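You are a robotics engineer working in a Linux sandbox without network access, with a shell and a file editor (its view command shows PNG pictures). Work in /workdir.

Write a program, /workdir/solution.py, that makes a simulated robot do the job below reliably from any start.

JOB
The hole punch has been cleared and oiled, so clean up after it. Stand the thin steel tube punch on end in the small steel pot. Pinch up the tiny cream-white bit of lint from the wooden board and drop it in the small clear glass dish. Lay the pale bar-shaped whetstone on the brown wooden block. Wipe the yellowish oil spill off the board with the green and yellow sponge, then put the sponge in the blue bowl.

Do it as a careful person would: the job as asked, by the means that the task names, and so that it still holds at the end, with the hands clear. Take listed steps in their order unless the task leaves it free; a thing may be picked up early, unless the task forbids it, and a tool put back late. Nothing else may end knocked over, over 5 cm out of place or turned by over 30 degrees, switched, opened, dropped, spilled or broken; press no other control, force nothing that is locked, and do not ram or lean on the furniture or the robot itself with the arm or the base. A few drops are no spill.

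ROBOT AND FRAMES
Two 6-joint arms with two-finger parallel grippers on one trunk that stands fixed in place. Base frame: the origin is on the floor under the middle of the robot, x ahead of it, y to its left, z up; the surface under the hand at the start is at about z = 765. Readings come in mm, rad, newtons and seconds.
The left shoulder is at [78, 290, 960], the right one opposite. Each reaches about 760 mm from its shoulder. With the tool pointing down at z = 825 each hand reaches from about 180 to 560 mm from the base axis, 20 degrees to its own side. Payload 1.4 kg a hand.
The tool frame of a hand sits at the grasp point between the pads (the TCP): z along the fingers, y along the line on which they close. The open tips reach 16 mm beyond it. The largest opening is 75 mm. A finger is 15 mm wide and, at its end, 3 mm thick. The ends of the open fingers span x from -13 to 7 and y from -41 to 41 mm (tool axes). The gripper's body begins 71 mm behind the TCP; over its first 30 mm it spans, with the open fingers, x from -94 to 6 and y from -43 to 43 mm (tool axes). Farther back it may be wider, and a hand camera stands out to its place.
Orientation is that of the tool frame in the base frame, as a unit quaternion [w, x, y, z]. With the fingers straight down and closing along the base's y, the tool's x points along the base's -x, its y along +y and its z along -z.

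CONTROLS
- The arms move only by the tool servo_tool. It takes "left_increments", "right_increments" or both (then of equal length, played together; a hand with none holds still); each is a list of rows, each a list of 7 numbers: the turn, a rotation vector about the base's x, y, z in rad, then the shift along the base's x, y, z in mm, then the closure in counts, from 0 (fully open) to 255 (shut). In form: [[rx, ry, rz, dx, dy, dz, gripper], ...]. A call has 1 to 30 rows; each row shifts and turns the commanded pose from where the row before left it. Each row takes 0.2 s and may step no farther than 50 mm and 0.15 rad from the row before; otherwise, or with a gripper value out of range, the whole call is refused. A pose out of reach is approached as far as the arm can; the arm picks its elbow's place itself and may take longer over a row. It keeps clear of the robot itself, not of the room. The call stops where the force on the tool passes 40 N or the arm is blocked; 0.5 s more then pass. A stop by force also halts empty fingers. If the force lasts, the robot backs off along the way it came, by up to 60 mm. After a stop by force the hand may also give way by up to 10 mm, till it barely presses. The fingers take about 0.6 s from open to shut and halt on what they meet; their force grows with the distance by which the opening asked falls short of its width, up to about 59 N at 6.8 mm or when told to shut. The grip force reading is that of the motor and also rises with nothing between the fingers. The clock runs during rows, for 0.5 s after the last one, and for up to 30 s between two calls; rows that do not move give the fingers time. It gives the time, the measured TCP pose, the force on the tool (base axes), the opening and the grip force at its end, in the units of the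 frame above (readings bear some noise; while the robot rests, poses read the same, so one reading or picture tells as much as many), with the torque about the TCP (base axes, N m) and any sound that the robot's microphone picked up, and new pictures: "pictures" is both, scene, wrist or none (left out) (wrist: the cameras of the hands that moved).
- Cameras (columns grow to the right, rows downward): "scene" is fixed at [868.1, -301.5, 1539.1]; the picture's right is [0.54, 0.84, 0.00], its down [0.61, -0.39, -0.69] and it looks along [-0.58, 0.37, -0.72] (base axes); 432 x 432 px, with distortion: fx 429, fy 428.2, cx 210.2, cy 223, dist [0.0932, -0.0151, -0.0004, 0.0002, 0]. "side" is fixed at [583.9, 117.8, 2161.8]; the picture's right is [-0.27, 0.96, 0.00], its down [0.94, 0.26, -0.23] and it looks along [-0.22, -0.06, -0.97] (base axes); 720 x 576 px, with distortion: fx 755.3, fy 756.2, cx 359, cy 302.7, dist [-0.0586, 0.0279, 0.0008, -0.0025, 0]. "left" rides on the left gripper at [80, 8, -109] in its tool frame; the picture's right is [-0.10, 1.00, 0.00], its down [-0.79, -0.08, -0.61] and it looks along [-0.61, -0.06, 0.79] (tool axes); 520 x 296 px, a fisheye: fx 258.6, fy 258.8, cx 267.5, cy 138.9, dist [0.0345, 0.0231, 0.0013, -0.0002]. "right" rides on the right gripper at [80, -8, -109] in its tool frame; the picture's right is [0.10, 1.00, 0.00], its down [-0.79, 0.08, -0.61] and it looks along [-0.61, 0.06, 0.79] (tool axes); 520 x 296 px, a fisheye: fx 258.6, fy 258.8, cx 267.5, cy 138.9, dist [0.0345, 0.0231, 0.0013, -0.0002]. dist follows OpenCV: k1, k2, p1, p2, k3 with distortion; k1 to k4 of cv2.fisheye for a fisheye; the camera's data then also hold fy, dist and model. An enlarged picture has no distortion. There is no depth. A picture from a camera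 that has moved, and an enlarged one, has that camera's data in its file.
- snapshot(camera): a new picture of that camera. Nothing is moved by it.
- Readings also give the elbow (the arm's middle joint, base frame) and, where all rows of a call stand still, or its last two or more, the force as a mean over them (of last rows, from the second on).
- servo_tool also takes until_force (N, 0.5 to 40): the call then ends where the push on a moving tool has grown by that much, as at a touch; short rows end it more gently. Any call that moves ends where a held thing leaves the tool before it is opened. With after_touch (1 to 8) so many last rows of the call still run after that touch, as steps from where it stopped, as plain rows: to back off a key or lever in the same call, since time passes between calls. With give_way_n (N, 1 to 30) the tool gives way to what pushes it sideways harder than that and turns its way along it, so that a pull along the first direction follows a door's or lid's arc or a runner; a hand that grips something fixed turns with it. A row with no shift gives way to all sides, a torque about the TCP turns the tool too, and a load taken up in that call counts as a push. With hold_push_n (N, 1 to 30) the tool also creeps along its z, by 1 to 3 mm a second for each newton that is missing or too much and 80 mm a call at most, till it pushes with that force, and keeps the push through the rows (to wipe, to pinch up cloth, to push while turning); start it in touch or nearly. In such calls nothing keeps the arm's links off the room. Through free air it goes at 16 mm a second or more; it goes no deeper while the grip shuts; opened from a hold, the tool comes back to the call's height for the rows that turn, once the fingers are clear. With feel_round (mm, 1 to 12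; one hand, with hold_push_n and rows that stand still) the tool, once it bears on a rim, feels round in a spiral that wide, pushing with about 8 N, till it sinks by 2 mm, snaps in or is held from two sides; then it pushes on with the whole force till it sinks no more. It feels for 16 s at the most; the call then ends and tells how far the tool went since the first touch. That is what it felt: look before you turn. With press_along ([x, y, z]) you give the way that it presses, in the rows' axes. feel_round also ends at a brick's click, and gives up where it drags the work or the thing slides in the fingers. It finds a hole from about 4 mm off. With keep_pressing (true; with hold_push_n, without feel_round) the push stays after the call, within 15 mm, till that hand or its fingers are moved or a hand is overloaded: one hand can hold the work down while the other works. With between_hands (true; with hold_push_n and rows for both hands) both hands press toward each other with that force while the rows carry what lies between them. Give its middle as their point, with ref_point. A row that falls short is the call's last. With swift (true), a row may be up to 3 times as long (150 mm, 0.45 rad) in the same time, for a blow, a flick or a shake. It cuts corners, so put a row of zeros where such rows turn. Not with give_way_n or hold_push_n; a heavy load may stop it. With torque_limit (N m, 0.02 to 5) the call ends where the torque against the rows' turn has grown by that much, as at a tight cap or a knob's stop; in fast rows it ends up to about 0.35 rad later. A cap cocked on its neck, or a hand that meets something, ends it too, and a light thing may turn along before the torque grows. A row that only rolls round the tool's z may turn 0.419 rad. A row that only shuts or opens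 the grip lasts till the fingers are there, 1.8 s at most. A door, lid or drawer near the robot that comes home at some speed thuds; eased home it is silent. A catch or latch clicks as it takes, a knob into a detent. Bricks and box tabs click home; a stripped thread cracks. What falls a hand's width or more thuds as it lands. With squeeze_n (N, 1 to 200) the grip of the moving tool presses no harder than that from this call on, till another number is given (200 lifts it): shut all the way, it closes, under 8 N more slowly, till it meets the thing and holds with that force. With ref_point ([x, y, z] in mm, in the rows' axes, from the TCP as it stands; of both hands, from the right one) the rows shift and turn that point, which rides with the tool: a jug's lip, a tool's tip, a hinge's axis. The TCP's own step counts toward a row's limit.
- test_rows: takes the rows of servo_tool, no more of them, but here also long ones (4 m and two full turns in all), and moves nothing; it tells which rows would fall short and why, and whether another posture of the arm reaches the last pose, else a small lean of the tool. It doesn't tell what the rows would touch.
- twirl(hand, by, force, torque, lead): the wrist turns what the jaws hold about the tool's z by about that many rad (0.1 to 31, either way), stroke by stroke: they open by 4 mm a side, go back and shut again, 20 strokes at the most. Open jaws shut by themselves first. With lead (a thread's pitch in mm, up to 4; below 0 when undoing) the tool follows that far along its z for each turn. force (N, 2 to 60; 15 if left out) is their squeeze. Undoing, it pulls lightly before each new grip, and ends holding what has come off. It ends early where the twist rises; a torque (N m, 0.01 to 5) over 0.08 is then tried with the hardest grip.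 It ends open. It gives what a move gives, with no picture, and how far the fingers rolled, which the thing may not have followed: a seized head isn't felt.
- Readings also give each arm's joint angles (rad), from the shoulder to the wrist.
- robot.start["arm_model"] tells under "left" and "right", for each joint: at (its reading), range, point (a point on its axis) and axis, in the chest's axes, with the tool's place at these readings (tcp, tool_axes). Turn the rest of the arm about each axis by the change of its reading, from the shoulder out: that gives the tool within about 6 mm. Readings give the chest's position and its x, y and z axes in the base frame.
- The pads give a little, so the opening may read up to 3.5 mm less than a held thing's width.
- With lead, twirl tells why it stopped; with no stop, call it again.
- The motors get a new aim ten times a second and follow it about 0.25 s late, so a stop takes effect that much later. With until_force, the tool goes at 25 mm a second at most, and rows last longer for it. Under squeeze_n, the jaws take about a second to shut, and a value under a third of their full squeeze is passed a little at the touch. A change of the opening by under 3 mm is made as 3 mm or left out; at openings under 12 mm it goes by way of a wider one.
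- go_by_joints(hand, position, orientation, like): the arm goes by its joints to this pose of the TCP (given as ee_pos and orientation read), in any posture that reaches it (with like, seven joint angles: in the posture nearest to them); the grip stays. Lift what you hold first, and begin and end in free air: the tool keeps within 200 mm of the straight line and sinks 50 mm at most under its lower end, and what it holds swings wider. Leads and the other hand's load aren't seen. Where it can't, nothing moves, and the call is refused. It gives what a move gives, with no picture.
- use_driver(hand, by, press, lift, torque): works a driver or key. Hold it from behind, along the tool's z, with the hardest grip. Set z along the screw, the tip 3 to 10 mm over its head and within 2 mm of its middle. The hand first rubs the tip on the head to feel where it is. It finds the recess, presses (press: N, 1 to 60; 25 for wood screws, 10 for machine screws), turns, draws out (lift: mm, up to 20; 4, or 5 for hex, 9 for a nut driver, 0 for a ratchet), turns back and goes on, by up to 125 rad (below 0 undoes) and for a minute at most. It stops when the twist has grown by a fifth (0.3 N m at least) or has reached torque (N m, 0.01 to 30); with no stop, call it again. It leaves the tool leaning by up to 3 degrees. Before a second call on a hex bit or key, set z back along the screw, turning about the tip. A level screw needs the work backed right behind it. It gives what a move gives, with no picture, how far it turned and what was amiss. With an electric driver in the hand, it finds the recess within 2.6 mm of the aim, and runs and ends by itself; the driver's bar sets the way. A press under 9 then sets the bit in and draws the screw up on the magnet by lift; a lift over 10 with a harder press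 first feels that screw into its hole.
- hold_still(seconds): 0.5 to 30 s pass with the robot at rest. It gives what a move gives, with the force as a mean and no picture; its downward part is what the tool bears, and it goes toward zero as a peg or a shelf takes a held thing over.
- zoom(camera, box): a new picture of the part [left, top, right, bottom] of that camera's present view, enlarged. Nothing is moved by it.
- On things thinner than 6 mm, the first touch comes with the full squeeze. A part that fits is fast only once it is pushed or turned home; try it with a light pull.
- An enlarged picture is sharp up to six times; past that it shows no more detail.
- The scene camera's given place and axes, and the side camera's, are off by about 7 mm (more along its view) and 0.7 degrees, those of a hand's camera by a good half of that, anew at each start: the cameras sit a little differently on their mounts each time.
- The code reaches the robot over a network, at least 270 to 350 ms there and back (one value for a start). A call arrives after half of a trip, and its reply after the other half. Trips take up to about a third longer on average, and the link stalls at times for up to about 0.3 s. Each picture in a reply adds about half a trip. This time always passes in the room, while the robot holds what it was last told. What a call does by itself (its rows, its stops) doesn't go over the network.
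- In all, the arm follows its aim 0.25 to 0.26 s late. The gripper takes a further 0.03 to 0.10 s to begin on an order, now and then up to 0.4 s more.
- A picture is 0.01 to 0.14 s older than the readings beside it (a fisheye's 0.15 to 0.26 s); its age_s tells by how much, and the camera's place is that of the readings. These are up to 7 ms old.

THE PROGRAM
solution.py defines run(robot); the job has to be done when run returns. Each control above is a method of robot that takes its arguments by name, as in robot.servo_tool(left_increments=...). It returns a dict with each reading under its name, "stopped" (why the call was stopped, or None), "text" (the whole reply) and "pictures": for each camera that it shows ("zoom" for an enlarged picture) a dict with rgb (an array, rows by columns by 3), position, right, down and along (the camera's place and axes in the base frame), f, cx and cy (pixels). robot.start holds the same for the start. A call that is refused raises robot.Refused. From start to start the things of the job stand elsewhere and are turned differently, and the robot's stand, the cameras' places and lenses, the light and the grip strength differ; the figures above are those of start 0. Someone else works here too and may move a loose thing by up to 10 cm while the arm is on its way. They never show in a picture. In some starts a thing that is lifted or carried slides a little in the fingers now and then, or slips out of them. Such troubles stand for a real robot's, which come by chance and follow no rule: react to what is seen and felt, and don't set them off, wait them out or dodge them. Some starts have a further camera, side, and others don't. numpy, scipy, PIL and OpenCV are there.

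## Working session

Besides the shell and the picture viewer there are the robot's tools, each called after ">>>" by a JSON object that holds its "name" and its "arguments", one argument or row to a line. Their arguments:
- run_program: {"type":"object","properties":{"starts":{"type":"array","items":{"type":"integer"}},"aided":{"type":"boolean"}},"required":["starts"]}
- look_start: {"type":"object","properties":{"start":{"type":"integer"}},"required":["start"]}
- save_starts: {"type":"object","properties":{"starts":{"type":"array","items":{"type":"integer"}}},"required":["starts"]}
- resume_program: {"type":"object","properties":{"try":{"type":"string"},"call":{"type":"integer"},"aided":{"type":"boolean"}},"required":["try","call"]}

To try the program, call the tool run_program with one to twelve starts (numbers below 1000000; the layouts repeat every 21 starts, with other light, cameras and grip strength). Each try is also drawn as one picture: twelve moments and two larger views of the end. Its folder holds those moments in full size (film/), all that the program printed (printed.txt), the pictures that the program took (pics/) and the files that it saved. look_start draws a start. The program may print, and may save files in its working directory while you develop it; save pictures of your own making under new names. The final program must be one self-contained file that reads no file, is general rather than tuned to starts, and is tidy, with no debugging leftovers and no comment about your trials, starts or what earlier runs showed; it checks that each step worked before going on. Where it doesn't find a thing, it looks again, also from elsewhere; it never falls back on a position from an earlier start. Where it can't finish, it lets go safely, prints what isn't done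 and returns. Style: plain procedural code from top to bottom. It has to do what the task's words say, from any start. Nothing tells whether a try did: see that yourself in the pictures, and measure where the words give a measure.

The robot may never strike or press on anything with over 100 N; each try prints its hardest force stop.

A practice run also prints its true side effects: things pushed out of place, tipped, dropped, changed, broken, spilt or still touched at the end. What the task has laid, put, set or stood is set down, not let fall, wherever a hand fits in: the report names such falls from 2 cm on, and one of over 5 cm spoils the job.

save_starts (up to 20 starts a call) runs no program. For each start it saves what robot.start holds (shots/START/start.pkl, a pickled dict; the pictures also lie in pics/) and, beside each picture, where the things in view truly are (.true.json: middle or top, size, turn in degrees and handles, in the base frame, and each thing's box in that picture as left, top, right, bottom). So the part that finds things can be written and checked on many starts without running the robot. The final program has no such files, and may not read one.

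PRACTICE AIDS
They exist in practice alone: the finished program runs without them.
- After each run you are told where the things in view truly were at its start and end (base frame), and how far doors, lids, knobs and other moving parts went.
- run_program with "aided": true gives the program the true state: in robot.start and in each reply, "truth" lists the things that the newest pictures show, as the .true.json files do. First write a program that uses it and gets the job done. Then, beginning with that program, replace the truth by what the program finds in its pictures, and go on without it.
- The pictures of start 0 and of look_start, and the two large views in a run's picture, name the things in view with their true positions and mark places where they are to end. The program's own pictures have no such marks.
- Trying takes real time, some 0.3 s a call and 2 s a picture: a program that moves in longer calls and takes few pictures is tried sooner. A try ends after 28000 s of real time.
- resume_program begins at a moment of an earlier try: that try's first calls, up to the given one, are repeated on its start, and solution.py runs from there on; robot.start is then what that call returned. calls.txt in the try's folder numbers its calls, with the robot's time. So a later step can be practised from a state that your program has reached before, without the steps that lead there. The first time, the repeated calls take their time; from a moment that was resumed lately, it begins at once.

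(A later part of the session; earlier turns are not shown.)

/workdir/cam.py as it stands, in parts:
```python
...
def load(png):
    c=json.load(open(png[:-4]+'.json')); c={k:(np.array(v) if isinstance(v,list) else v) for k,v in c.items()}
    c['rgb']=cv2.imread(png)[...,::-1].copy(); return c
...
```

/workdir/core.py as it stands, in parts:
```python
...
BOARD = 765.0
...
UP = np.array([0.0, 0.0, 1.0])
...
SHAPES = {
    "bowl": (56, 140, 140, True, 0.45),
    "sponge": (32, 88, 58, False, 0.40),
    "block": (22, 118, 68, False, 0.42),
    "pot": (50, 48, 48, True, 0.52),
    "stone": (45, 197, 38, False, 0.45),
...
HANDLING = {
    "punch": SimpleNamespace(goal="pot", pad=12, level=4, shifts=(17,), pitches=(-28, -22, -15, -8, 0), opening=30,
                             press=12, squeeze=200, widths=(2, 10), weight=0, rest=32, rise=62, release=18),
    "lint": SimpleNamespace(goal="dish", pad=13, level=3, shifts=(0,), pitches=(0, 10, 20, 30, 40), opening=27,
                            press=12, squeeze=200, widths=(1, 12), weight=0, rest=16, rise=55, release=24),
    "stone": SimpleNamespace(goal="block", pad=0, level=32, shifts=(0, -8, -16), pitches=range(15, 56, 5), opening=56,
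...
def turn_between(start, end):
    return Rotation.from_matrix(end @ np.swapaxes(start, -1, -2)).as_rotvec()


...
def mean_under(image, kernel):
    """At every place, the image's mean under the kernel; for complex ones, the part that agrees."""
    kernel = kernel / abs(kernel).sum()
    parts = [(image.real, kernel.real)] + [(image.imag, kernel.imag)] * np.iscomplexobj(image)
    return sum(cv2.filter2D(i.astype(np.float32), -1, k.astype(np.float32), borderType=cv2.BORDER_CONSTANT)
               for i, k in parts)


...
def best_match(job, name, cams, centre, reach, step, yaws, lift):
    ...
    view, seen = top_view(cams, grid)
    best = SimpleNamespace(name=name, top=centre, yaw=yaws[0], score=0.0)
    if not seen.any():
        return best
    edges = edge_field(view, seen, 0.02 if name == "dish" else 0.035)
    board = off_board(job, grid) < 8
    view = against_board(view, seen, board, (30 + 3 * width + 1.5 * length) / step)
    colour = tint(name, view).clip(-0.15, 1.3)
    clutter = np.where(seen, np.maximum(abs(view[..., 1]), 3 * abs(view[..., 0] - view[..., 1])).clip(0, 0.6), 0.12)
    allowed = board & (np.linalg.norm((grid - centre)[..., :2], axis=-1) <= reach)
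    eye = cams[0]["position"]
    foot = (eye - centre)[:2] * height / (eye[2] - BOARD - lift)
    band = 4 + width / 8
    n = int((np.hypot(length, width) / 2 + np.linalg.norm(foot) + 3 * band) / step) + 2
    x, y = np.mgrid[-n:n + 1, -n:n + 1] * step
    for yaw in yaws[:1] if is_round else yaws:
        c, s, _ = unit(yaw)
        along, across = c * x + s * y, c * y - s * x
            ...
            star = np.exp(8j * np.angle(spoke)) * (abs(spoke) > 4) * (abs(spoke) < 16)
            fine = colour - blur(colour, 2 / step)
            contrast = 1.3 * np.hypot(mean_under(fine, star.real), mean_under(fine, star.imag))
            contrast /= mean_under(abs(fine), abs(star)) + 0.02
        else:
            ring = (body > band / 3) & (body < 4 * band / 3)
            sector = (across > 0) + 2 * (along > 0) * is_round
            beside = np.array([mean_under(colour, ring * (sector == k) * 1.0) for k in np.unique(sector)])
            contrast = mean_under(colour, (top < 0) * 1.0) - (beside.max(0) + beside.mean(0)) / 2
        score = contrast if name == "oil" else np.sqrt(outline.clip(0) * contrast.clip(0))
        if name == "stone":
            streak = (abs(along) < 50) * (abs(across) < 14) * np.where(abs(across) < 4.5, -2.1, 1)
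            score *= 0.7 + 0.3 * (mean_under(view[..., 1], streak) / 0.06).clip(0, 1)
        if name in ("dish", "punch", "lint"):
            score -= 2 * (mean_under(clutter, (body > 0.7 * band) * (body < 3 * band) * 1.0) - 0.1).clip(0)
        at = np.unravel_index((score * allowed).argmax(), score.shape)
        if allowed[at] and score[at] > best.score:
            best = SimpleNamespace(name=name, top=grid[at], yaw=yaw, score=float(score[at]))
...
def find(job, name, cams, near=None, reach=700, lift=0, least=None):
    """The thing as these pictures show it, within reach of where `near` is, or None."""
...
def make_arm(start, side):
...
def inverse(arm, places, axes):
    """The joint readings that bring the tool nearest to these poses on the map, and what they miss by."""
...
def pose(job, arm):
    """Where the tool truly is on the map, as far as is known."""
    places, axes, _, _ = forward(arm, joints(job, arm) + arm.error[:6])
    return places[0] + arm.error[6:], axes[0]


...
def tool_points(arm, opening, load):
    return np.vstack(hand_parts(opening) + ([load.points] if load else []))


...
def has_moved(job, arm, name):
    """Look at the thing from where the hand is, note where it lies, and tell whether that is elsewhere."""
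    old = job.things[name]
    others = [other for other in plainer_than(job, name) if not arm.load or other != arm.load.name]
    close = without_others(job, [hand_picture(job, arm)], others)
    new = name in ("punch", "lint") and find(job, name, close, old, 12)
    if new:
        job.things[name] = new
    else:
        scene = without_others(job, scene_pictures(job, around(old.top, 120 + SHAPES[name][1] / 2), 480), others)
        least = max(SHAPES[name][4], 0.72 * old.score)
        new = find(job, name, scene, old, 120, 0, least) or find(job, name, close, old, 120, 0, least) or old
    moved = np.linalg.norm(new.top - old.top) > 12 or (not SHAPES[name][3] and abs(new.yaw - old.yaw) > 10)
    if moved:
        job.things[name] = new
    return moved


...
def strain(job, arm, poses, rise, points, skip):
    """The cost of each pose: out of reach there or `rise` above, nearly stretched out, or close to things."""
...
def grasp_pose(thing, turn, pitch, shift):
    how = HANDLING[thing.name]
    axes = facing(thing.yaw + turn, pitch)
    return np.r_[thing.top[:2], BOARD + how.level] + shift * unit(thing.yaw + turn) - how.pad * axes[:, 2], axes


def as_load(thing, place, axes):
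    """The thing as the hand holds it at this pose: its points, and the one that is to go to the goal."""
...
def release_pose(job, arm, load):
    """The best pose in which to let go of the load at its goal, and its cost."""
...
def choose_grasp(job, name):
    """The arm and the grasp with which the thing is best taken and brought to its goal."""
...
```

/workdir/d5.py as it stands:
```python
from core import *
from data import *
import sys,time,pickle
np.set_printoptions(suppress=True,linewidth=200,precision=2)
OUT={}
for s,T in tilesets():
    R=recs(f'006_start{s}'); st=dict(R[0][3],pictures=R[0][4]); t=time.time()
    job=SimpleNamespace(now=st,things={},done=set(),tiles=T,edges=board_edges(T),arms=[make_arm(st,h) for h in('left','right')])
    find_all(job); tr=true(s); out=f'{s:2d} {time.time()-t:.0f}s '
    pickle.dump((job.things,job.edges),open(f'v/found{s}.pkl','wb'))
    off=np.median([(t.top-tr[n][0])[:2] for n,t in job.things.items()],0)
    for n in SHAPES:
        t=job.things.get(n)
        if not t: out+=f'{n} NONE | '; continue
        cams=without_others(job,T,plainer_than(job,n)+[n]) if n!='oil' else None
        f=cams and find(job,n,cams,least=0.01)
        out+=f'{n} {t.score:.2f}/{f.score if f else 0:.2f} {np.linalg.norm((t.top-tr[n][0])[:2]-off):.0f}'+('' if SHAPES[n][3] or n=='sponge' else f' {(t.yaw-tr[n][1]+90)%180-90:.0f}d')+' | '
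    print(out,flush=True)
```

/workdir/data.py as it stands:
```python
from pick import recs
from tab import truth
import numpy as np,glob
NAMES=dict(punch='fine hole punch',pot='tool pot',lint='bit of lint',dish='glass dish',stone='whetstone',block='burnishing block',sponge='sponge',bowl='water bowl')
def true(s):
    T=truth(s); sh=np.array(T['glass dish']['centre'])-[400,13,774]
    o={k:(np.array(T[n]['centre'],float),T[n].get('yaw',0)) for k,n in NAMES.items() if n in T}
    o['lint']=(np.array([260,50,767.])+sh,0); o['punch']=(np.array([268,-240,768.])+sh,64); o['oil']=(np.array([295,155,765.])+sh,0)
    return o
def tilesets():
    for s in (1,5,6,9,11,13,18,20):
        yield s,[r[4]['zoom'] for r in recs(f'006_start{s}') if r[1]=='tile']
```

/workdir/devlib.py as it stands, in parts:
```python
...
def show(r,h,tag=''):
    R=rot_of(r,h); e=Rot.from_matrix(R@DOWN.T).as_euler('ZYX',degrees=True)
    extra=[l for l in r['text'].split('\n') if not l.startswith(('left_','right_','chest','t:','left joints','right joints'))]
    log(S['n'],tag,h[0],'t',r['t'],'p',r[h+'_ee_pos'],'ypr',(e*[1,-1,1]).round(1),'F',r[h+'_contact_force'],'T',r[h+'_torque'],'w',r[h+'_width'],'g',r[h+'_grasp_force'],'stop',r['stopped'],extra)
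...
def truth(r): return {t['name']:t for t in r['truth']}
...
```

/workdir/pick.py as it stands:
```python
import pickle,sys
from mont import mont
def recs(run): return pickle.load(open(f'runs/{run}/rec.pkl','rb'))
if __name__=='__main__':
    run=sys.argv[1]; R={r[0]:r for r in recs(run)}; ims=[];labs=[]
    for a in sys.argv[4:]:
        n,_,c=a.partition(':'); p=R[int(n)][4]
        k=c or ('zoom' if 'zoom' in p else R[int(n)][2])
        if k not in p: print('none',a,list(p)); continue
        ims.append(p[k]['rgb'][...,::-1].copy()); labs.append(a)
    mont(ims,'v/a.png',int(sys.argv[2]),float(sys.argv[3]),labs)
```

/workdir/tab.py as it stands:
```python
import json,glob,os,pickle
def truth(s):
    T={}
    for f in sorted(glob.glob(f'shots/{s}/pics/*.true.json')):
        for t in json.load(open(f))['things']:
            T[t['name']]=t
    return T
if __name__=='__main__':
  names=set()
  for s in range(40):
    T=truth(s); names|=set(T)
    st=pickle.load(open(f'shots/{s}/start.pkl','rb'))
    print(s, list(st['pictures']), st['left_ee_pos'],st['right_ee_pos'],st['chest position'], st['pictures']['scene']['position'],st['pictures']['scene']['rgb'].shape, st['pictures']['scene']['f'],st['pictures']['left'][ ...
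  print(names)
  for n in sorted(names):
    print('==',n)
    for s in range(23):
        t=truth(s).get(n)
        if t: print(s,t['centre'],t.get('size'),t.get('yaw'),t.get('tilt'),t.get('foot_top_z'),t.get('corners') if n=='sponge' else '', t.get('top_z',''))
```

View /workdir/v/a.png

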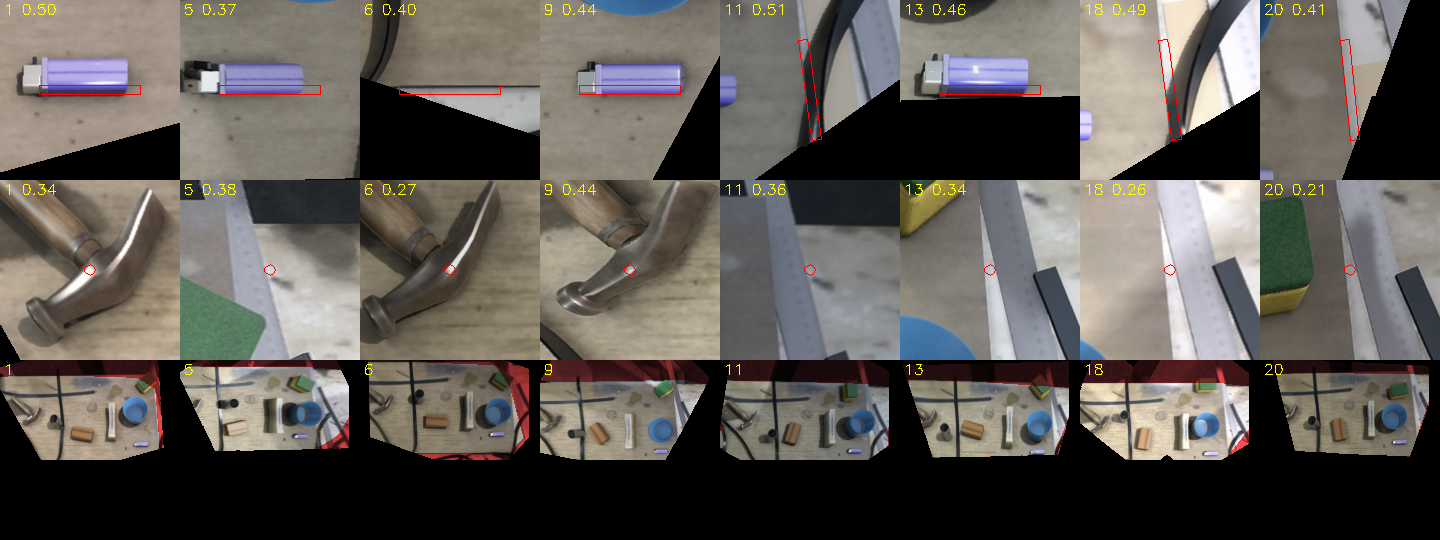

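```bash
cd /workdir; python - <<'E'
s=open('core.py').read()
s=s.replace('''            contrast = mean_under(colour, (top < 0) * 1.0) - (beside.max(0) + beside.mean(0)) / 2
''','''            contrast = mean_under(colour, (top < 0) * 1.0) - (beside.mean(0) if name == "pot" else beside.max(0))
''')
s=s.replace('''    clutter = np.where(seen, np.maximum(abs(view[..., 1]), 3 * abs(view[..., 0] - view[..., 1])).clip(0, 0.6), 0.12)
''','''    clutter = np.where(seen, abs(view @ [[0, 3, 0], [0.7, -3, -1.5], [0, 0, 1.5]]).max(2).clip(0, 0.6), 0.12)
''')
s=s.replace('''find(job, name, close, old, 12)
''','''find(job, name, close, old, 12, 0, 0.6 * SHAPES[name][4])
''')
s=s.replace('''    if new:
        job.things[name] = new
    else:''','''    if new:
        new.score = old.score
        job.things[name] = new
    else:''')
open('core.py','w').write(s)
E
python d5.py
cat > shim.py <<'E'


# ---- development shim
import pickle as _pk, sys as _sys, time as _time, traceback as _tb
_LOG = open('log.txt', 'w'); _REC = []; _N = [0]; _T = {}; _J = []
np.set_printoptions(suppress=True, linewidth=250, precision=1)
_NAMES = {'fine hole punch': 'punch', 'tool pot': 'pot', 'bit of lint': 'lint', 'glass dish': 'dish', 'whetstone': 'stone', 'burnishing block': 'block', 'sponge': 'sponge', 'water bowl': 'bowl'}
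def _log(*a): print(*a, file=_LOG, flush=True)
def _stack():
    f = _sys._getframe(2); n = []
    while f and f.f_code.co_name != 'run':
        if not f.f_code.co_name.startswith(('_', '<')) and f.f_code.co_name not in ('servo',): n.append(f.f_code.co_name)
        f = f.f_back
    return '/'.join(n[::-1])
class _Robot:
    def __init__(s, r): s.r = r; s.start = r.start; s.Refused = r.Refused
    def __getattr__(s, name):
        def _call(**k):
            r = getattr(s.r, name)(**k); _N[0] += 1; where = _stack()
            _REC.append((_N[0], where, name, {a: b for a, b in r.items() if a != 'pictures'}, r.get('pictures'), k))
            if name == 'servo_tool':
                h = 'left' if 'left_increments' in k else 'right'; rows = np.array(k[h + '_increments'])
                R = Rotation.from_quat(np.roll(r[h + '_orientation'], -1)).as_matrix()
                e = Rotation.from_matrix(R @ np.diag([-1., 1, -1])).as_euler('ZYX', degrees=True) * [1, -1, 1]
                x = [l[:110] for l in r['text'].split('\n') if not l.startswith(('left_', 'right_', 'chest', 't:', 'left joints', 'right joints', 'stops so'))]
                _log(_N[0], where, h[0], f"t{r['t']}", len(rows), 'd', rows[:, 3:6].sum(0).round(), 'p', np.round(r[h + '_ee_pos']), e.round(), 'el', round(r[h + '_joint angles'][3], 2), 'F', np.round(r[h + '_contact_force']), 'w', r[h + '_width'], x or '')
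            for t in r.get('truth') or []:
                n = _NAMES.get(t['name'])
                if n and (n not in _T or np.linalg.norm(np.array(t['centre']) - _T[n]) > 1.5):
                    _T[n] = np.array(t['centre']); _log('   TRUE', _N[0], n, t['centre'], 'yaw', t.get('yaw'), 'tilt', t.get('tilt'), t.get('foot_top_z'))
            return r
        return _call
def _wrap(name, show):
    f = globals()[name]
    def _g(*a, **k):
        r = f(*a, **k); t = show(a, r)
        if t: _log('  ', name, t)
        return r
    globals()[name] = _g
_wrap('register', lambda a, r: 'FAIL' if r is None else f'{r[:3]} {np.degrees(r[3:])}')
_wrap('find', lambda a, r: f'{a[1]} {"w" if a[2] and a[2][0].get("model") == "fisheye" else "s"} ' + (f'{r.top} {r.yaw:.0f} s{r.score:.2f}' if r else 'none'))
_wrap('choose_grasp', lambda a, r: f'{r[0].side} {r[1]}')
_wrap('oil_spots', lambda a, r: f'{len(r[0])} {r[1]:.2f}')
_wrap('is_in_place', lambda a, r: f'{a[1]} {r} cpu {_time.process_time():.0f}')
_wrap('recover', lambda a, r: 'done')
_mv = move
def move(job, arm, place, axes, *a, **k):
    if not _J: _J.append(job)
    try: _mv(job, arm, place, axes, *a, **k)
    finally:
        p, R = pose(job, arm); _LOG.seek(_LOG.tell() - 1); _log(' | to', place.round(), 'err', (p - place).round(), round(np.degrees(np.linalg.norm(turn_between(axes, R))), 1))
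move.__name__ = '_move'
_run = run
def run(robot):
    _REC.append((0, 'start', 'start', {a: b for a, b in robot.start.items() if a != 'pictures'}, robot.start['pictures'], {}))
    try: _run(_Robot(robot))
    except Exception: _log(_tb.format_exc()); raise
    finally: _pk.dump(_REC, open('rec.pkl', 'wb'))
E
sed -i "s/not in ('servo',)/not in ('servo', 'move')/" shim.py
cat > d8.py <<'E'
from core import *
from data import *
import pickle,time
st=pickle.load(open('shots/0/start.pkl','rb'))
for s in range(21):
    tr=true(s); T=truth(s); c=np.array(T['sponge']['corners']); e=max([c[1]-c[0],c[2]-c[1]],key=lambda v:np.hypot(v[0],v[1])); tr['sponge']=(tr['sponge'][0],np.degrees(np.arctan2(e[1],e[0])))
    things={n:SimpleNamespace(name=n,top=np.r_[p[:2],BOARD+SHAPES[n][0]],yaw=(y+90)%180-90,score=1) for n,(p,y) in tr.items()}
    job=SimpleNamespace(things=things,arms=[make_arm(st,h) for h in('left','right')]); out=f'{s:2d} '; t=time.time()
    for n in HANDLING:
        try: arm,g=choose_grasp(job,n)
        except Setback as e: out+=f'{n} NONE | '; continue
        P=grasp_pose(things[n],*g); c0=strain(job,arm,[P],40,tool_points(arm,HANDLING[n].opening,None),(n,))[0]
        (p,R),c=release_pose(job,arm,as_load(things[n],*P)); q,m=inverse(arm,p[None],R[None])
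        out+=f'{n} {arm.side[0]} h{things[n].yaw+g[0]:.0f} p{g[1]} s{g[2]} c{c0:.1f} > h{np.degrees(np.arctan2(-R[0,1],R[1,1])):.0f} p{np.degrees(np.arccos(-R[2,2])):.0f} e{q[0,2]:.2f} c{c:.1f} | '
        if n=='stone': things[n].top=things['block'].top+45*UP; things[n].yaw=np.degrees(np.arctan2(-R[0,1],R[1,1]))
    print(out,f'{time.time()-t:.0f}s',flush=True)
E
python d8.py
```

```text
 1 10s bowl 0.91/0.15 1 | sponge 0.71/0.24 5 | block 0.89/0.12 0 1d | pot 0.81/0.51 4 | stone 0.84/0.47 1 0d | dish 0.56/0.22 1 | oil 0.90/0.00 6 | punch 0.75/0.45 3 -1d | lint 0.83/0.33 1 | 
 5 11s bowl 0.80/0.10 0 | sponge 0.74/0.20 2 | block 0.55/0.28 3 0d | pot 1.01/0.63 4 | stone 0.59/0.24 3 2d | dish 0.43/0.18 1 | oil 0.90/0.00 6 | punch 0.63/0.31 2 2d | lint 0.67/0.37 2 | 
 6 12s bowl 0.86/0.11 8 | sponge 0.62/0.23 14 | block 0.83/0.14 4 2d | pot 0.89/0.52 5 | stone 0.78/0.44 5 2d | dish 0.55/0.22 0 | oil 0.85/0.00 6 | punch 0.84/0.39 15 -1d | lint 0.80/0.31 9 | 
 9 11s bowl 0.91/0.08 5 | sponge 0.70/0.13 5 | block 0.83/0.21 7 2d | pot 0.86/0.38 3 | stone 0.71/0.34 7 0d | dish 0.44/0.19 2 | oil 0.72/0.00 8 | punch 0.67/0.39 1 0d | lint 0.90/0.51 0 | 
11 10s bowl 0.71/0.14 13 | sponge 0.75/0.24 10 | block 0.90/0.24 4 0d | pot 0.81/0.52 10 | stone 0.67/0.44 5 0d | dish 0.52/0.23 0 | oil 0.86/0.00 11 | punch 0.63/0.56 8 -1d | lint 0.74/0.36 1 | 
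13 12s bowl 0.86/0.14 6 | sponge 0.65/0.08 5 | block 0.96/0.22 1 -2d | pot 1.05/0.49 8 | stone 0.78/0.42 2 -2d | dish 0.53/0.24 2 | oil 0.83/0.00 3 | punch 0.87/0.45 10 -2d | lint 0.70/0.35 5 | 
18 12s bowl 0.84/0.09 2 | sponge 0.61/0.17 7 | block 0.75/0.26 2 0d | pot 0.85/0.41 0 | stone 0.65/0.43 2 0d | dish 0.54/0.18 0 | oil 0.85/0.00 6 | punch 0.64/0.55 6 0d | lint 0.57/0.25 3 | 
20 9s bowl 0.91/0.14 2 | sponge 0.73/0.23 5 | block 0.86/0.18 5 2d | pot 0.80/0.43 7 | stone 0.87/0.42 1 2d | dish 0.59/0.28 2 | oil 0.79/0.00 10 | punch 0.73/0.48 12 0d | lint 0.78/0.21 2 | 
 0 punch r h64 p-28 s17 c0.0 > h11 p55 e2.28 c0.0 | lint r h60 p0 s0 c0.0 > h43 p10 e1.28 c0.0 | stone l h0 p35 s0 c0.0 > h-9 p35 e1.02 c0.4 | sponge l h27 p10 s0 c0.0 > h1 p10 e1.64 c0.0 |  0s
 1 punch r h64 p-28 s17 c0.0 > h18 p55 e2.04 c0.0 | lint l h-45 p0 s0 c0.0 > h-31 p10 e1.32 c0.0 | stone l h0 p45 s0 c0.6 > h-28 p45 e1.09 c0.4 | sponge l h-50 p10 s0 c0.0 > h2 p10 e1.40 c0.0 |  1s
 2 punch r h64 p-28 s17 c0.0 > h3 p55 e1.93 c0.0 | lint r h45 p0 s0 c0.0 > h31 p20 e1.24 c0.5 | stone r h0 p55 s0 c2.0 > h-11 p55 e1.49 c0.2 | sponge l h-21 p10 s0 c0.0 > h-10 p20 e1.36 c0.5 |  1s
 3 punch r h64 p-28 s17 c1.0 > h27 p55 e2.32 c0.0 | lint l h-45 p0 s0 c0.0 > h-31 p10 e1.32 c0.0 | stone l h0 p50 s0 c0.0 > h-15 p50 e1.05 c0.3 | sponge l h-1 p10 s0 c0.0 > h8 p20 e1.37 c0.5 |  0s
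 4 punch r h64 p-28 s17 c0.0 > h9 p55 e1.66 c0.0 | lint l h-45 p0 s0 c0.0 > h-33 p20 e1.14 c0.5 | stone l h0 p55 s0 c0.0 > h-31 p55 e0.73 c3.9 | sponge l h52 p10 s0 c0.0 > h-1 p30 e1.36 c1.0 |  1s
 5 punch r h64 p-28 s17 c0.1 > h17 p55 e2.58 c0.0 | lint l h-60 p0 s0 c0.0 > h-45 p10 e1.14 c0.0 | stone r h0 p40 s0 c0.0 > h54 p40 e1.45 c0.5 | sponge l h63 p10 s0 c0.0 > h-10 p10 e1.42 c0.0 |  1s
 6 punch r h64 p-28 s17 c0.6 > h30 p55 e2.49 c0.0 | lint l h-45 p0 s0 c0.0 > h-35 p10 e1.60 c0.0 | stone l h0 p30 s0 c0.0 > h-32 p30 e1.00 c0.4 | sponge l h55 p10 s0 c0.0 > h4 p10 e1.27 c0.0 |  0s
 7 punch r h64 p-28 s17 c0.1 > h7 p55 e1.77 c0.0 | lint l h-45 p0 s0 c0.0 > h-33 p20 e1.14 c0.5 | stone l h0 p45 s0 c0.0 > h-20 p45 e0.99 c0.2 | sponge l h1 p10 s0 c0.0 > h-2 p20 e1.11 c0.5 |  1s
 8 punch r h64 p-28 s17 c0.0 > h10 p55 e2.26 c0.0 | lint l h-45 p0 s0 c0.0 > h-36 p10 e1.09 c0.0 | stone l h0 p45 s0 c0.2 > h-21 p45 e1.04 c0.3 | sponge l h86 p10 s0 c0.2 > h-3 p10 e1.36 c0.0 |  0s
 9 punch r h64 p-28 s17 c0.0 > h7 p55 e1.81 c0.0 | lint r h45 p0 s0 c0.0 > h31 p20 e1.24 c0.5 | stone r h0 p55 s0 c1.2 > h36 p55 e1.60 c0.1 | sponge l h-55 p10 s0 c0.0 > h-3 p30 e1.37 c1.0 |  1s
10 punch r h64 p-28 s17 c0.0 > h5 p55 e2.29 c0.0 | lint r h45 p0 s0 c0.0 > h31 p20 e1.24 c0.5 | stone r h0 p55 s0 c1.9 > h19 p55 e1.51 c0.0 | sponge l h-25 p10 s0 c0.0 > h-10 p30 e1.29 c1.0 |  1s
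11 punch r h64 p-28 s17 c0.0 > h13 p55 e1.52 c0.0 | lint l h-30 p0 s0 c0.0 > h-28 p20 e1.34 c0.5 | stone l h0 p50 s0 c0.0 > h-31 p50 e0.98 c0.3 | sponge l h3 p10 s0 c0.0 > h5 p20 e1.13 c0.5 |  1s
12 punch r h64 p-28 s17 c0.0 > h2 p55 e1.87 c0.0 | lint r h45 p0 s0 c0.0 > h31 p20 e1.24 c0.5 | stone r h0 p55 s0 c1.2 > h17 p55 e1.86 c0.4 | sponge l h-54 p10 s0 c0.0 > h-6 p20 e1.28 c0.5 |  1s
13 punch r h64 p-28 s17 c0.0 > h11 p55 e1.64 c0.0 | lint l h-30 p0 s0 c0.0 > h-28 p20 e1.34 c0.5 | stone l h0 p50 s0 c0.0 > h-5 p50 e0.99 c0.5 | sponge l h40 p10 s0 c0.0 > h5 p30 e1.33 c1.0 |  1s
14 punch r h64 p-28 s17 c0.0 > h5 p55 e2.30 c0.0 | lint r h45 p0 s0 c0.0 > h34 p10 e1.21 c0.0 | stone r h0 p50 s0 c0.0 > h19 p50 e2.11 c0.1 | sponge l h71 p10 s0 c0.0 > h-6 p10 e1.49 c0.0 |  0s
15 punch r h64 p-28 s17 c0.0 > h16 p55 e2.22 c0.0 | lint l h-30 p0 s0 c0.0 > h-28 p20 e1.34 c0.5 | stone l h0 p55 s0 c0.0 > h-29 p55 e1.01 c1.1 | sponge l h3 p10 s0 c0.0 > h9 p30 e1.26 c1.0 |  1s
16 punch r h64 p-28 s17 c0.0 > h17 p55 e2.22 c0.0 | lint l h-45 p0 s0 c0.0 > h-31 p10 e1.32 c0.0 | stone l h0 p30 s0 c1.0 > h-20 p30 e1.07 c0.5 | sponge l h-5 p10 s0 c0.0 > h-0 p20 e1.35 c0.5 |  0s
17 punch r h64 p-28 s17 c0.0 > h15 p55 e2.17 c0.0 | lint l h-30 p0 s0 c0.0 > h-28 p20 e1.34 c0.5 | stone l h0 p50 s0 c0.0 > h-27 p50 e1.05 c0.2 | sponge l h-59 p10 s0 c0.4 > h5 p20 e1.22 c0.5 |  1s
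18 punch r h64 p-28 s17 c0.0 > h10 p55 e2.29 c0.0 | lint l h-45 p0 s0 c0.0 > h-33 p20 e1.14 c0.5 | stone l h0 p55 s-16 c5.9 > h-34 p55 e0.86 c1.6 | sponge l h-89 p10 s0 c0.0 > h-7 p20 e1.19 c0.5 |  1s
19 punch r h64 p-28 s17 c0.0 > h7 p55 e2.24 c0.0 | lint r h45 p0 s0 c0.0 > h34 p10 e1.21 c0.0 | stone r h0 p50 s0 c0.0 > h23 p50 e1.76 c0.3 | sponge l h-85 p10 s0 c0.0 > h-6 p10 e1.07 c0.1 |  0s
20 punch r h64 p-28 s17 c0.0 > h17 p55 e1.98 c0.0 | lint l h-45 p0 s0 c0.0 > h-31 p10 e1.32 c0.0 | stone l h0 p45 s0 c0.7 > h-3 p45 e1.01 c0.2 | sponge l h-81 p10 s0 c0.0 > h1 p20 e1.40 c0.5 |  0s
```

```bash
cd /workdir; cat core.py shim.py > solution.py
```

```text
(no output)
```

>>> {"name": "run_program", "arguments": {
  "starts": [0,4],
  "aided": true
}}

```text
start 0: the program crashed; ended at 133 s after 57 calls; force stops 0; side effects: sponge was laid on the spill, not wiped over it; picture: runs/007_start0/film.png
truly, at the start (base frame, mm): fine hole punch middle [268.0, -240.0, 768.0], turned 64.0 degrees; tool pot middle [512.0, -213.0, 790.0], turned -179.0 degrees; glass dish middle [400.0, 13.0, 774.0], turned -90.0 degrees; whetstone middle [499.0, 130.0, 788.0], turned 0.0 degrees; burnishing block middle [466.0, -103.0, 776.0], turned 20.0 degrees; sponge middle [289.0, 298.0, 781.0]; water bowl middle [460.0, 305.0, 793.0], turned -153.0 degrees; looped strap middle [509.0, -283.0, 773.0], its own corners [[160.0, -205.0, 763.0], [385.0, -581.0, 791.0], [666.0, -327.0, 765.0], [667.0, -163.0, 766.0]], 96% lying open; cobbler's hammer middle [401.0, -398.0, 778.0], turned 47.0 degrees; leather scrap middle [640.0, 210.0, 766.0], turned -90.0 degrees; lighter middle [620.0, 300.0, 770.0], turned -90.0 degrees; steel rule middle [484.0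, 448.0, 762.0], turned 14.0 degrees; short skewer middle [650.0, 50.0, 766.0], turned -90.0 degrees; oily skewer middle [620.0, -50.0, 766.0], turned -90.0 degrees
truly, at the end (base frame, mm): fine hole punch middle [526.0, -207.0, 806.0], turned 18.0 degrees; tool pot middle [512.0, -213.0, 790.0], turned -179.0 degrees; glass dish middle [400.0, 13.0, 774.0], turned -90.0 degrees; whetstone middle [499.0, 130.0, 788.0], turned 0.0 degrees; burnishing block middle [466.0, -103.0, 776.0], turned 20.0 degrees; sponge middle [289.0, 298.0, 781.0]; water bowl middle [460.0, 305.0, 793.0], turned -153.0 degrees; stitched belt middle [315.0, -470.0, 775.0], its own corners [[294.0, 16.0, 766.0], [250.0, -966.0, 770.0], [366.0, -743.0, 779.0], [330.0, -316.0, 766.0]], 100% lying open; belt blank middle [388.0, -565.0, 734.0], its own corners [[811.0, -563.0, 771.0], [173.0, -566.0, 758.0], [176.0, -485.0, 464.0], [812.0, -581.0, 772.0]], 100% lying open; belt blank middle [394.0, -557.0, 728.0], its own corners [[748.0, -530.0, 768.0], [147.0, -535.0, 436.0], [166.0, -583.0, 751.0], [837.0, -554.0, 770.0]], 100% lying open; belt blank middle [374.0, -607.0, 721.0], its own corners [[800.0, -584.0, 773.0], [140.0, -567.0, 418.0], [145.0, -618.0, 715.0], [370.0, -631.0, 779.0]], 100% lying open; belt blank middle [400.0, -584.0, 731.0], its own corners [[826.0, -572.0, 770.0], [176.0, -478.0, 482.0], [169.0, -577.0, 671.0], [708.0, -606.0, 767.0]], 100% lying open; belt blank middle [406.0, -559.0, 737.0], its own corners [[819.0, -537.0, 766.0], [195.0, -509.0, 505.0], [195.0, -527.0, 502.0], [579.0, -574.0, 767.0]], 100% lying open; belt blank middle [398.0, -621.0, 730.0], its own corners [[815.0, -594.0, 772.0], [132.0, -584.0, 436.0], [130.0, -634.0, 670.0], [300.0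, -658.0, 782.0]], 100% lying open; belt blank middle [351.0, -648.0, 716.0], its own corners [[619.0, -498.0, 785.0], [124.0, -608.0, 366.0], [532.0, -718.0, 777.0], [600.0, -707.0, 778.0]], 99% lying open; belt blank middle [395.0, -591.0, 724.0], its own corners [[849.0, -605.0, 771.0], [160.0, -516.0, 409.0], [153.0, -532.0, 406.0], [487.0, -618.0, 779.0]], 100% lying open
Setback with the punch: the punch or the pot is out of reach
Setback with the punch: the punch or the pot is out of reach
Setback with the punch: the punch or the pot is out of reach
Setback with the punch: the punch or the pot is out of reach
Traceback (most recent call last):
  File "solution.py", line 914, in run
    try: _run(_Robot(robot))
         ~~~~^^^^^^^^^^^^^^^
  File "solution.py", line 846, in run
    arm = pick_up(job, name)
  File "solution.py", line 674, in pick_up
    arm, grasp = choose_grasp(job, name)
                 ~~~~~~~~~~~~^^^^^^^^^^^
  File "solution.py", line 894, in _g
    r = f(*a, **k); t = show(a, r)
  File "solution.py", line 654, in choose_grasp
    costs = strain(job, arm, [grasp_pose(thing, *g) for g in grasps], 40, tool_points(arm, how.opening, None), (name,))
  File "solution.py", line 604, in strain
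    places, axes = (np.array(part) for part in zip(*poses))
    ^^^^^^^^^^^^
ValueError: not enough values to unpack (expected 2, got 0)

start 4: the program crashed; ended at 104 s after 70 calls; force stops 0; side effects: sponge was laid on the spill, not wiped over it; picture: runs/007_start4/film.png
truly, at the start (base frame, mm): fine hole punch middle [368.0, -240.0, 768.0], turned 64.0 degrees; tool pot middle [636.0, -212.0, 790.0], turned -137.0 degrees; glass dish middle [500.0, 13.0, 774.0], turned -90.0 degrees; whetstone middle [599.0, 130.0, 788.0], turned 0.0 degrees; burnishing block middle [666.0, -61.0, 776.0], turned -104.0 degrees; sponge middle [403.0, 272.0, 781.0]; water bowl middle [601.0, 286.0, 793.0], turned -26.0 degrees; cobbler's hammer middle [501.0, -398.0, 778.0], turned 47.0 degrees
truly, at the end (base frame, mm): fine hole punch middle [653.0, -213.0, 807.0], turned 9.0 degrees; tool pot middle [636.0, -212.0, 790.0], turned -137.0 degrees; bit of lint middle [360.0, 50.0, 767.0], turned -90.0 degrees; glass dish middle [500.0, 13.0, 774.0], turned -90.0 degrees; whetstone middle [599.0, 130.0, 788.0], turned 0.0 degrees; burnishing block middle [666.0, -61.0, 776.0], turned -104.0 degrees; sponge middle [403.0, 272.0, 781.0]; water bowl middle [601.0, 286.0, 793.0], turned -26.0 degrees; stitched belt middle [415.0, -470.0, 775.0], its own corners [[394.0, 16.0, 766.0], [350.0, -966.0, 770.0], [466.0, -743.0, 779.0], [430.0, -316.0, 766.0]], 100% lying open; belt blank middle [451.0, -648.0, 716.0], its own corners [[719.0, -498.0, 785.0], [224.0, -608.0, 366.0], [632.0, -718.0, 777.0], [700.0, -707.0, 778.0]], 99% lying open; belt blank middle [474.0, -607.0, 721.0], its own corners [[900.0, -584.0, 773.0], [240.0, -567.0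, 418.0], [245.0, -618.0, 715.0], [470.0, -631.0, 779.0]], 100% lying open; belt blank middle [488.0, -565.0, 734.0], its own corners [[911.0, -563.0, 771.0], [273.0, -566.0, 758.0], [276.0, -485.0, 464.0], [912.0, -581.0, 772.0]], 100% lying open; belt blank middle [494.0, -557.0, 728.0], its own corners [[848.0, -530.0, 768.0], [247.0, -535.0, 436.0], [266.0, -583.0, 751.0], [937.0, -554.0, 770.0]], 100% lying open; belt blank middle [498.0, -621.0, 730.0], its own corners [[915.0, -594.0, 772.0], [232.0, -584.0, 436.0], [230.0, -634.0, 670.0], [400.0, -658.0, 782.0]], 100% lying open; belt blank middle [487.0, -622.0, 720.0], its own corners [[920.0, -624.0, 769.0], [266.0, -502.0, 442.0], [345.0, -663.0, 772.0], [801.0, -657.0, 767.0]], 100% lying open; belt blank middle [495.0, -591.0, 724.0], its own corners [[949.0, -605.0, 771.0], [260.0, -516.0, 409.0], [253.0, -532.0, 406.0], [587.0, -618.0, 779.0]], 100% lying open
Setback with the lint: the lint is not between the fingers
Traceback (most recent call last):
  File "solution.py", line 914, in run
    try: _run(_Robot(robot))
         ~~~~^^^^^^^^^^^^^^^
  File "solution.py", line 846, in run
    arm = pick_up(job, name)
  File "solution.py", line 674, in pick_up
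    arm, grasp = choose_grasp(job, name)
                 ~~~~~~~~~~~~^^^^^^^^^^^
  File "solution.py", line 894, in _g
    r = f(*a, **k); t = show(a, r)
  File "solution.py", line 654, in choose_grasp
    costs = strain(job, arm, [grasp_pose(thing, *g) for g in grasps], 40, tool_points(arm, how.opening, None), (name,))
  File "solution.py", line 604, in strain
    places, axes = (np.array(part) for part in zip(*poses))
    ^^^^^^^^^^^^
ValueError: not enough values to unpack (expected 2, got 0)
```

```bash
cd /workdir; wc -l core.py; cut -c1-210 runs/007_start0/log.txt | sed 's/  */ /g' | head -75
```

```text
858 core.py
1 survey/park/travel l t2.7 10 d [-93. 368. -53.] p [207. 510. 959.] [55. 15. 0.] el 2.01 F [-2. -5. -3.] w 75.0 
 TRUE 1 punch [268.0, -240.0, 768.0] yaw 64.0 tilt 30 [764.0, 772.0]
 TRUE 1 pot [512.0, -213.0, 790.0] yaw -179.0 tilt 0 [765.0, 815.0]
 TRUE 1 dish [400.0, 13.0, 774.0] yaw -90.0 tilt 0 [765.0, 782.0]
 TRUE 1 stone [499.0, 130.0, 788.0] yaw 0.0 tilt 0 [765.0, 810.0]
 TRUE 1 block [466.0, -103.0, 776.0] yaw 20.0 tilt 0 [765.0, 787.0]
 TRUE 1 sponge [289.0, 298.0, 781.0] yaw None tilt None None
 TRUE 1 bowl [460.0, 305.0, 793.0] yaw -153.0 tilt 0 [765.0, 821.0] | to [209. 513. 960.] err [-2. -3. -1.] 0.6
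2 survey/park/travel r t5.7 11 d [ -48. -419. -53.] p [ 208. -510. 959.] [-55. 14. -0.] el 2.01 F [-0. 5. -3.] w 75.0 | to [ 209. -513. 960.] err [-1. 2. -1.] 0.6
 TRUE 5 lint [260.0, 50.0, 767.0] yaw -90.0 tilt 6 [764.0, 769.0]
 register [ 1.3 13.8 -4.4] [ 0.2 1.6 -3.8]
 register [ 6.8 7.2 -5. ] [-1.8 -0.7 -2.3]
 find bowl s [454. 314. 821.] -96 s0.77
 find sponge s [286.5 306.5 797. ] 27 s0.74
 find block s [467. -91. 787.] 22 s0.87
 find pot s [ 513. -201. 815.] -96 s0.80
 find stone s [498. 138. 810.] 2 s0.68
 find dish s [401.2 22.5 782. ] -96 s0.52
 find oil s [296.5 156.5 765. ] -96 s0.89
 find punch s [ 270.5 -235.8 768. ] 64 s0.53
 find lint s [261.5 59. 768. ] -96 s0.79
 choose_grasp right (0, -28, 17)
9 pick_up/travel r t24.0 16 d [ 69. 290. -88.] p [ 278. -225. 872.] [ 66. -26. 2.] el 1.9 F [-3. -3. 1.] w 75.0 | to [ 280. -215. 870.] err [ 2. -4. 1.] 1.2
 register [ 3.2 3.7 -0.4] [-0.2 -1.1 -0.8]
 find punch w [ 267.8 -241. 768. ] 66 s0.42
11 pick_up/settle r t27.4 3 d [ -8. -4. -52.] p [ 271. -228. 822.] [ 70. -26. 4.] el 2.0 F [ 1. -1. 2.] w 75.0 | to [ 277. -220. 818.] err [-0. 2. 2.] 0.5
 register [ 1.3 0.2 -1.4] [-1. -0.3 0. ]
 find punch w [ 272.5 -233.8 768. ] 64 s0.44
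13 pick_up/settle r t30.7 3 d [ 4. 5. -24.] p [ 273. -225. 798.] [ 69. -27. 4.] el 1.99 F [-2. -2. 2.] w 30.0 | to [ 282. -213. 795.] err [-2. -2. 0.] 1.1
14 pick_up/settle r t31.7 1 d [ 2. 2. -0.] p [ 275. -222. 797.] [ 69. -26. 4.] el 1.98 F [-2. -1. 1.] w 30.0 | to [ 282. -213. 795.] err [-0. 0. -1.] 0.4
15 pick_up r t33.4 4 d [ 1. 0. -26.] p [ 277. -220. 782.] [ 69. -26. 4.] el 1.97 F [-1. 0. 6.] w 30.0 | to [ 282. -213. 768.] err [ 1. 2. 11.] 0.1
16 pick_up/grip r t35.0 3 d [0. 0. 0.] p [ 279. -221. 781.] [ 69. -26. 3.] el 1.97 F [-0. 0. 6.] w 5.5 
 TRUE 16 punch [272.0, -242.0, 768.0] yaw 65.0 tilt 30 [764.0, 773.0]
17 pick_up r t36.6 4 d [-1. -0. 40.] p [ 276. -223. 805.] [ 69. -27. 4.] el 1.97 F [-0. 0. -2.] w 5.5 
 TRUE 17 punch [268.0, -243.0, 791.0] yaw 64.0 tilt 30 [786.0, 796.0] | to [ 287. -213. 818.] err [ -3. -1. -17.] 0.9
18 put_down/travel/settle r t37.8 2 d [-1. -0. 40.] p [ 276. -222. 846.] [ 69. -26. 4.] el 1.93 F [-0. 0. -3.] w 5.5 
 TRUE 18 punch [268.0, -242.0, 832.0] yaw 64.0 tilt 30 [828.0, 837.0] | to [ 283. -214. 842.] err [1. 1. 1.] 0.1
19 put_down/travel r t41.9 16 d [229. 12. 72.] p [ 504. -208. 924.] [20. 56. -3.] el 2.19 F [-1. 2. 1.] w 5.5 
 TRUE 19 punch [514.0, -204.0, 901.0] yaw 11.0 tilt 84 [862.0, 940.0] | to [ 512. -201. 910.] err [-1. 2. 6.] 0.8
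 register [-2.3 2.8 2.8] [1. 0.6 3.1]
 find pot s [ 513. -201. 815.] -192 s0.72
22 put_down/settle r t44.7 2 d [ 4. -5. -17.] p [ 508. -216. 908.] [17. 56. -4.] el 2.2 F [-1. -1. 0.] w 5.5 
 TRUE 22 punch [518.0, -215.0, 884.0] yaw 13.0 tilt 83 [845.0, 923.0] | to [ 512. -201. 902.] err [ 1. -2. 1.] 0.5
23 put_down/settle r t46.4 4 d [ -0. 2. -32.] p [ 509. -214. 876.] [17. 56. -4.] el 2.25 F [-1. -0. 1.] w 5.5 
 TRUE 23 punch [519.0, -214.0, 853.0] yaw 12.0 tilt 83 [813.0, 892.0] | to [ 512. -201. 871.] err [ 1. -1. 0.] 0.5
24 put_down r t48.0 4 d [ -1. 1. -31.] p [ 508. -212. 846.] [17. 56. -4.] el 2.29 F [ 3. -1. 2.] w 5.5 
 TRUE 24 punch [519.0, -211.0, 822.0] yaw 13.0 tilt 83 [783.0, 861.0] | to [ 512. -201. 840.] err [0. 1. 1.] 0.2
25 put_down/let_go/grip r t49.8 3 d [0. 0. 0.] p [ 508. -211. 845.] [17. 55. -5.] el 2.29 F [-1. -1. 2.] w 17.5 
 TRUE 25 punch [526.0, -207.0, 806.0] yaw 18.0 tilt 69 [768.0, 843.0]
26 put_down/let_go r t51.4 4 d [-36. -8. 46.] p [ 475. -218. 886.] [18. 55. -5.] el 2.37 F [ 4. 1. -2.] w 17.5 | to [ 476. -207. 886.] err [ 4. 0. -4.] 0.1
27 survey/park/travel r t54.6 11 d [-275. -306. 76.] p [ 197. -522. 962.] [-52. 16. -1.] el 2.01 F [-2. 3. -3.] w 75.0 | to [ 209. -513. 960.] err [-3. 2. -1.] 0.6
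 is_in_place punch False cpu 16
 find bowl s [454. 314. 821.] -192 s0.76
 find bowl s [454. 314. 821.] -96 s0.77
 find sponge s [286.5 305.5 797. ] 27 s0.74
 find sponge s [286.5 306.5 797. ] 27 s0.74
 find block s [467. -91. 787.] 22 s0.87
 find block s [467. -91. 787.] 22 s0.85
 find pot s [ 513. -201. 815.] -192 s0.77
 find pot s [ 513. -201. 815.] -96 s0.77
 find stone s [498. 138. 810.] 2 s0.68
 find stone s [498. 138. 810.] 2 s0.68
 find dish s [400.8 22. 782. ] -192 s0.54
 find dish s [401.2 22.5 782. ] -96 s0.53
 find oil s [298.5 159.5 765. ] -192 s0.88
 find oil s [296.5 156.5 765. ] -96 s0.89
 find punch s [ 627.2 -154.2 768. ] 3 s0.44
 find punch s [ 629.2 -153.2 768. ] 4 s0.42
 find lint s [261.5 59. 768. ] -192 s0.79
 find lint s [261.5 59. 768. ] -96 s0.79
 recover done
 is_in_place punch False cpu 32
 find bowl s [454. 314. 821.] -288 s0.75
 find bowl s [454. 314. 821.] -96 s0.77
 find sponge s [286.5 306.5 797. ] 27 s0.74
```

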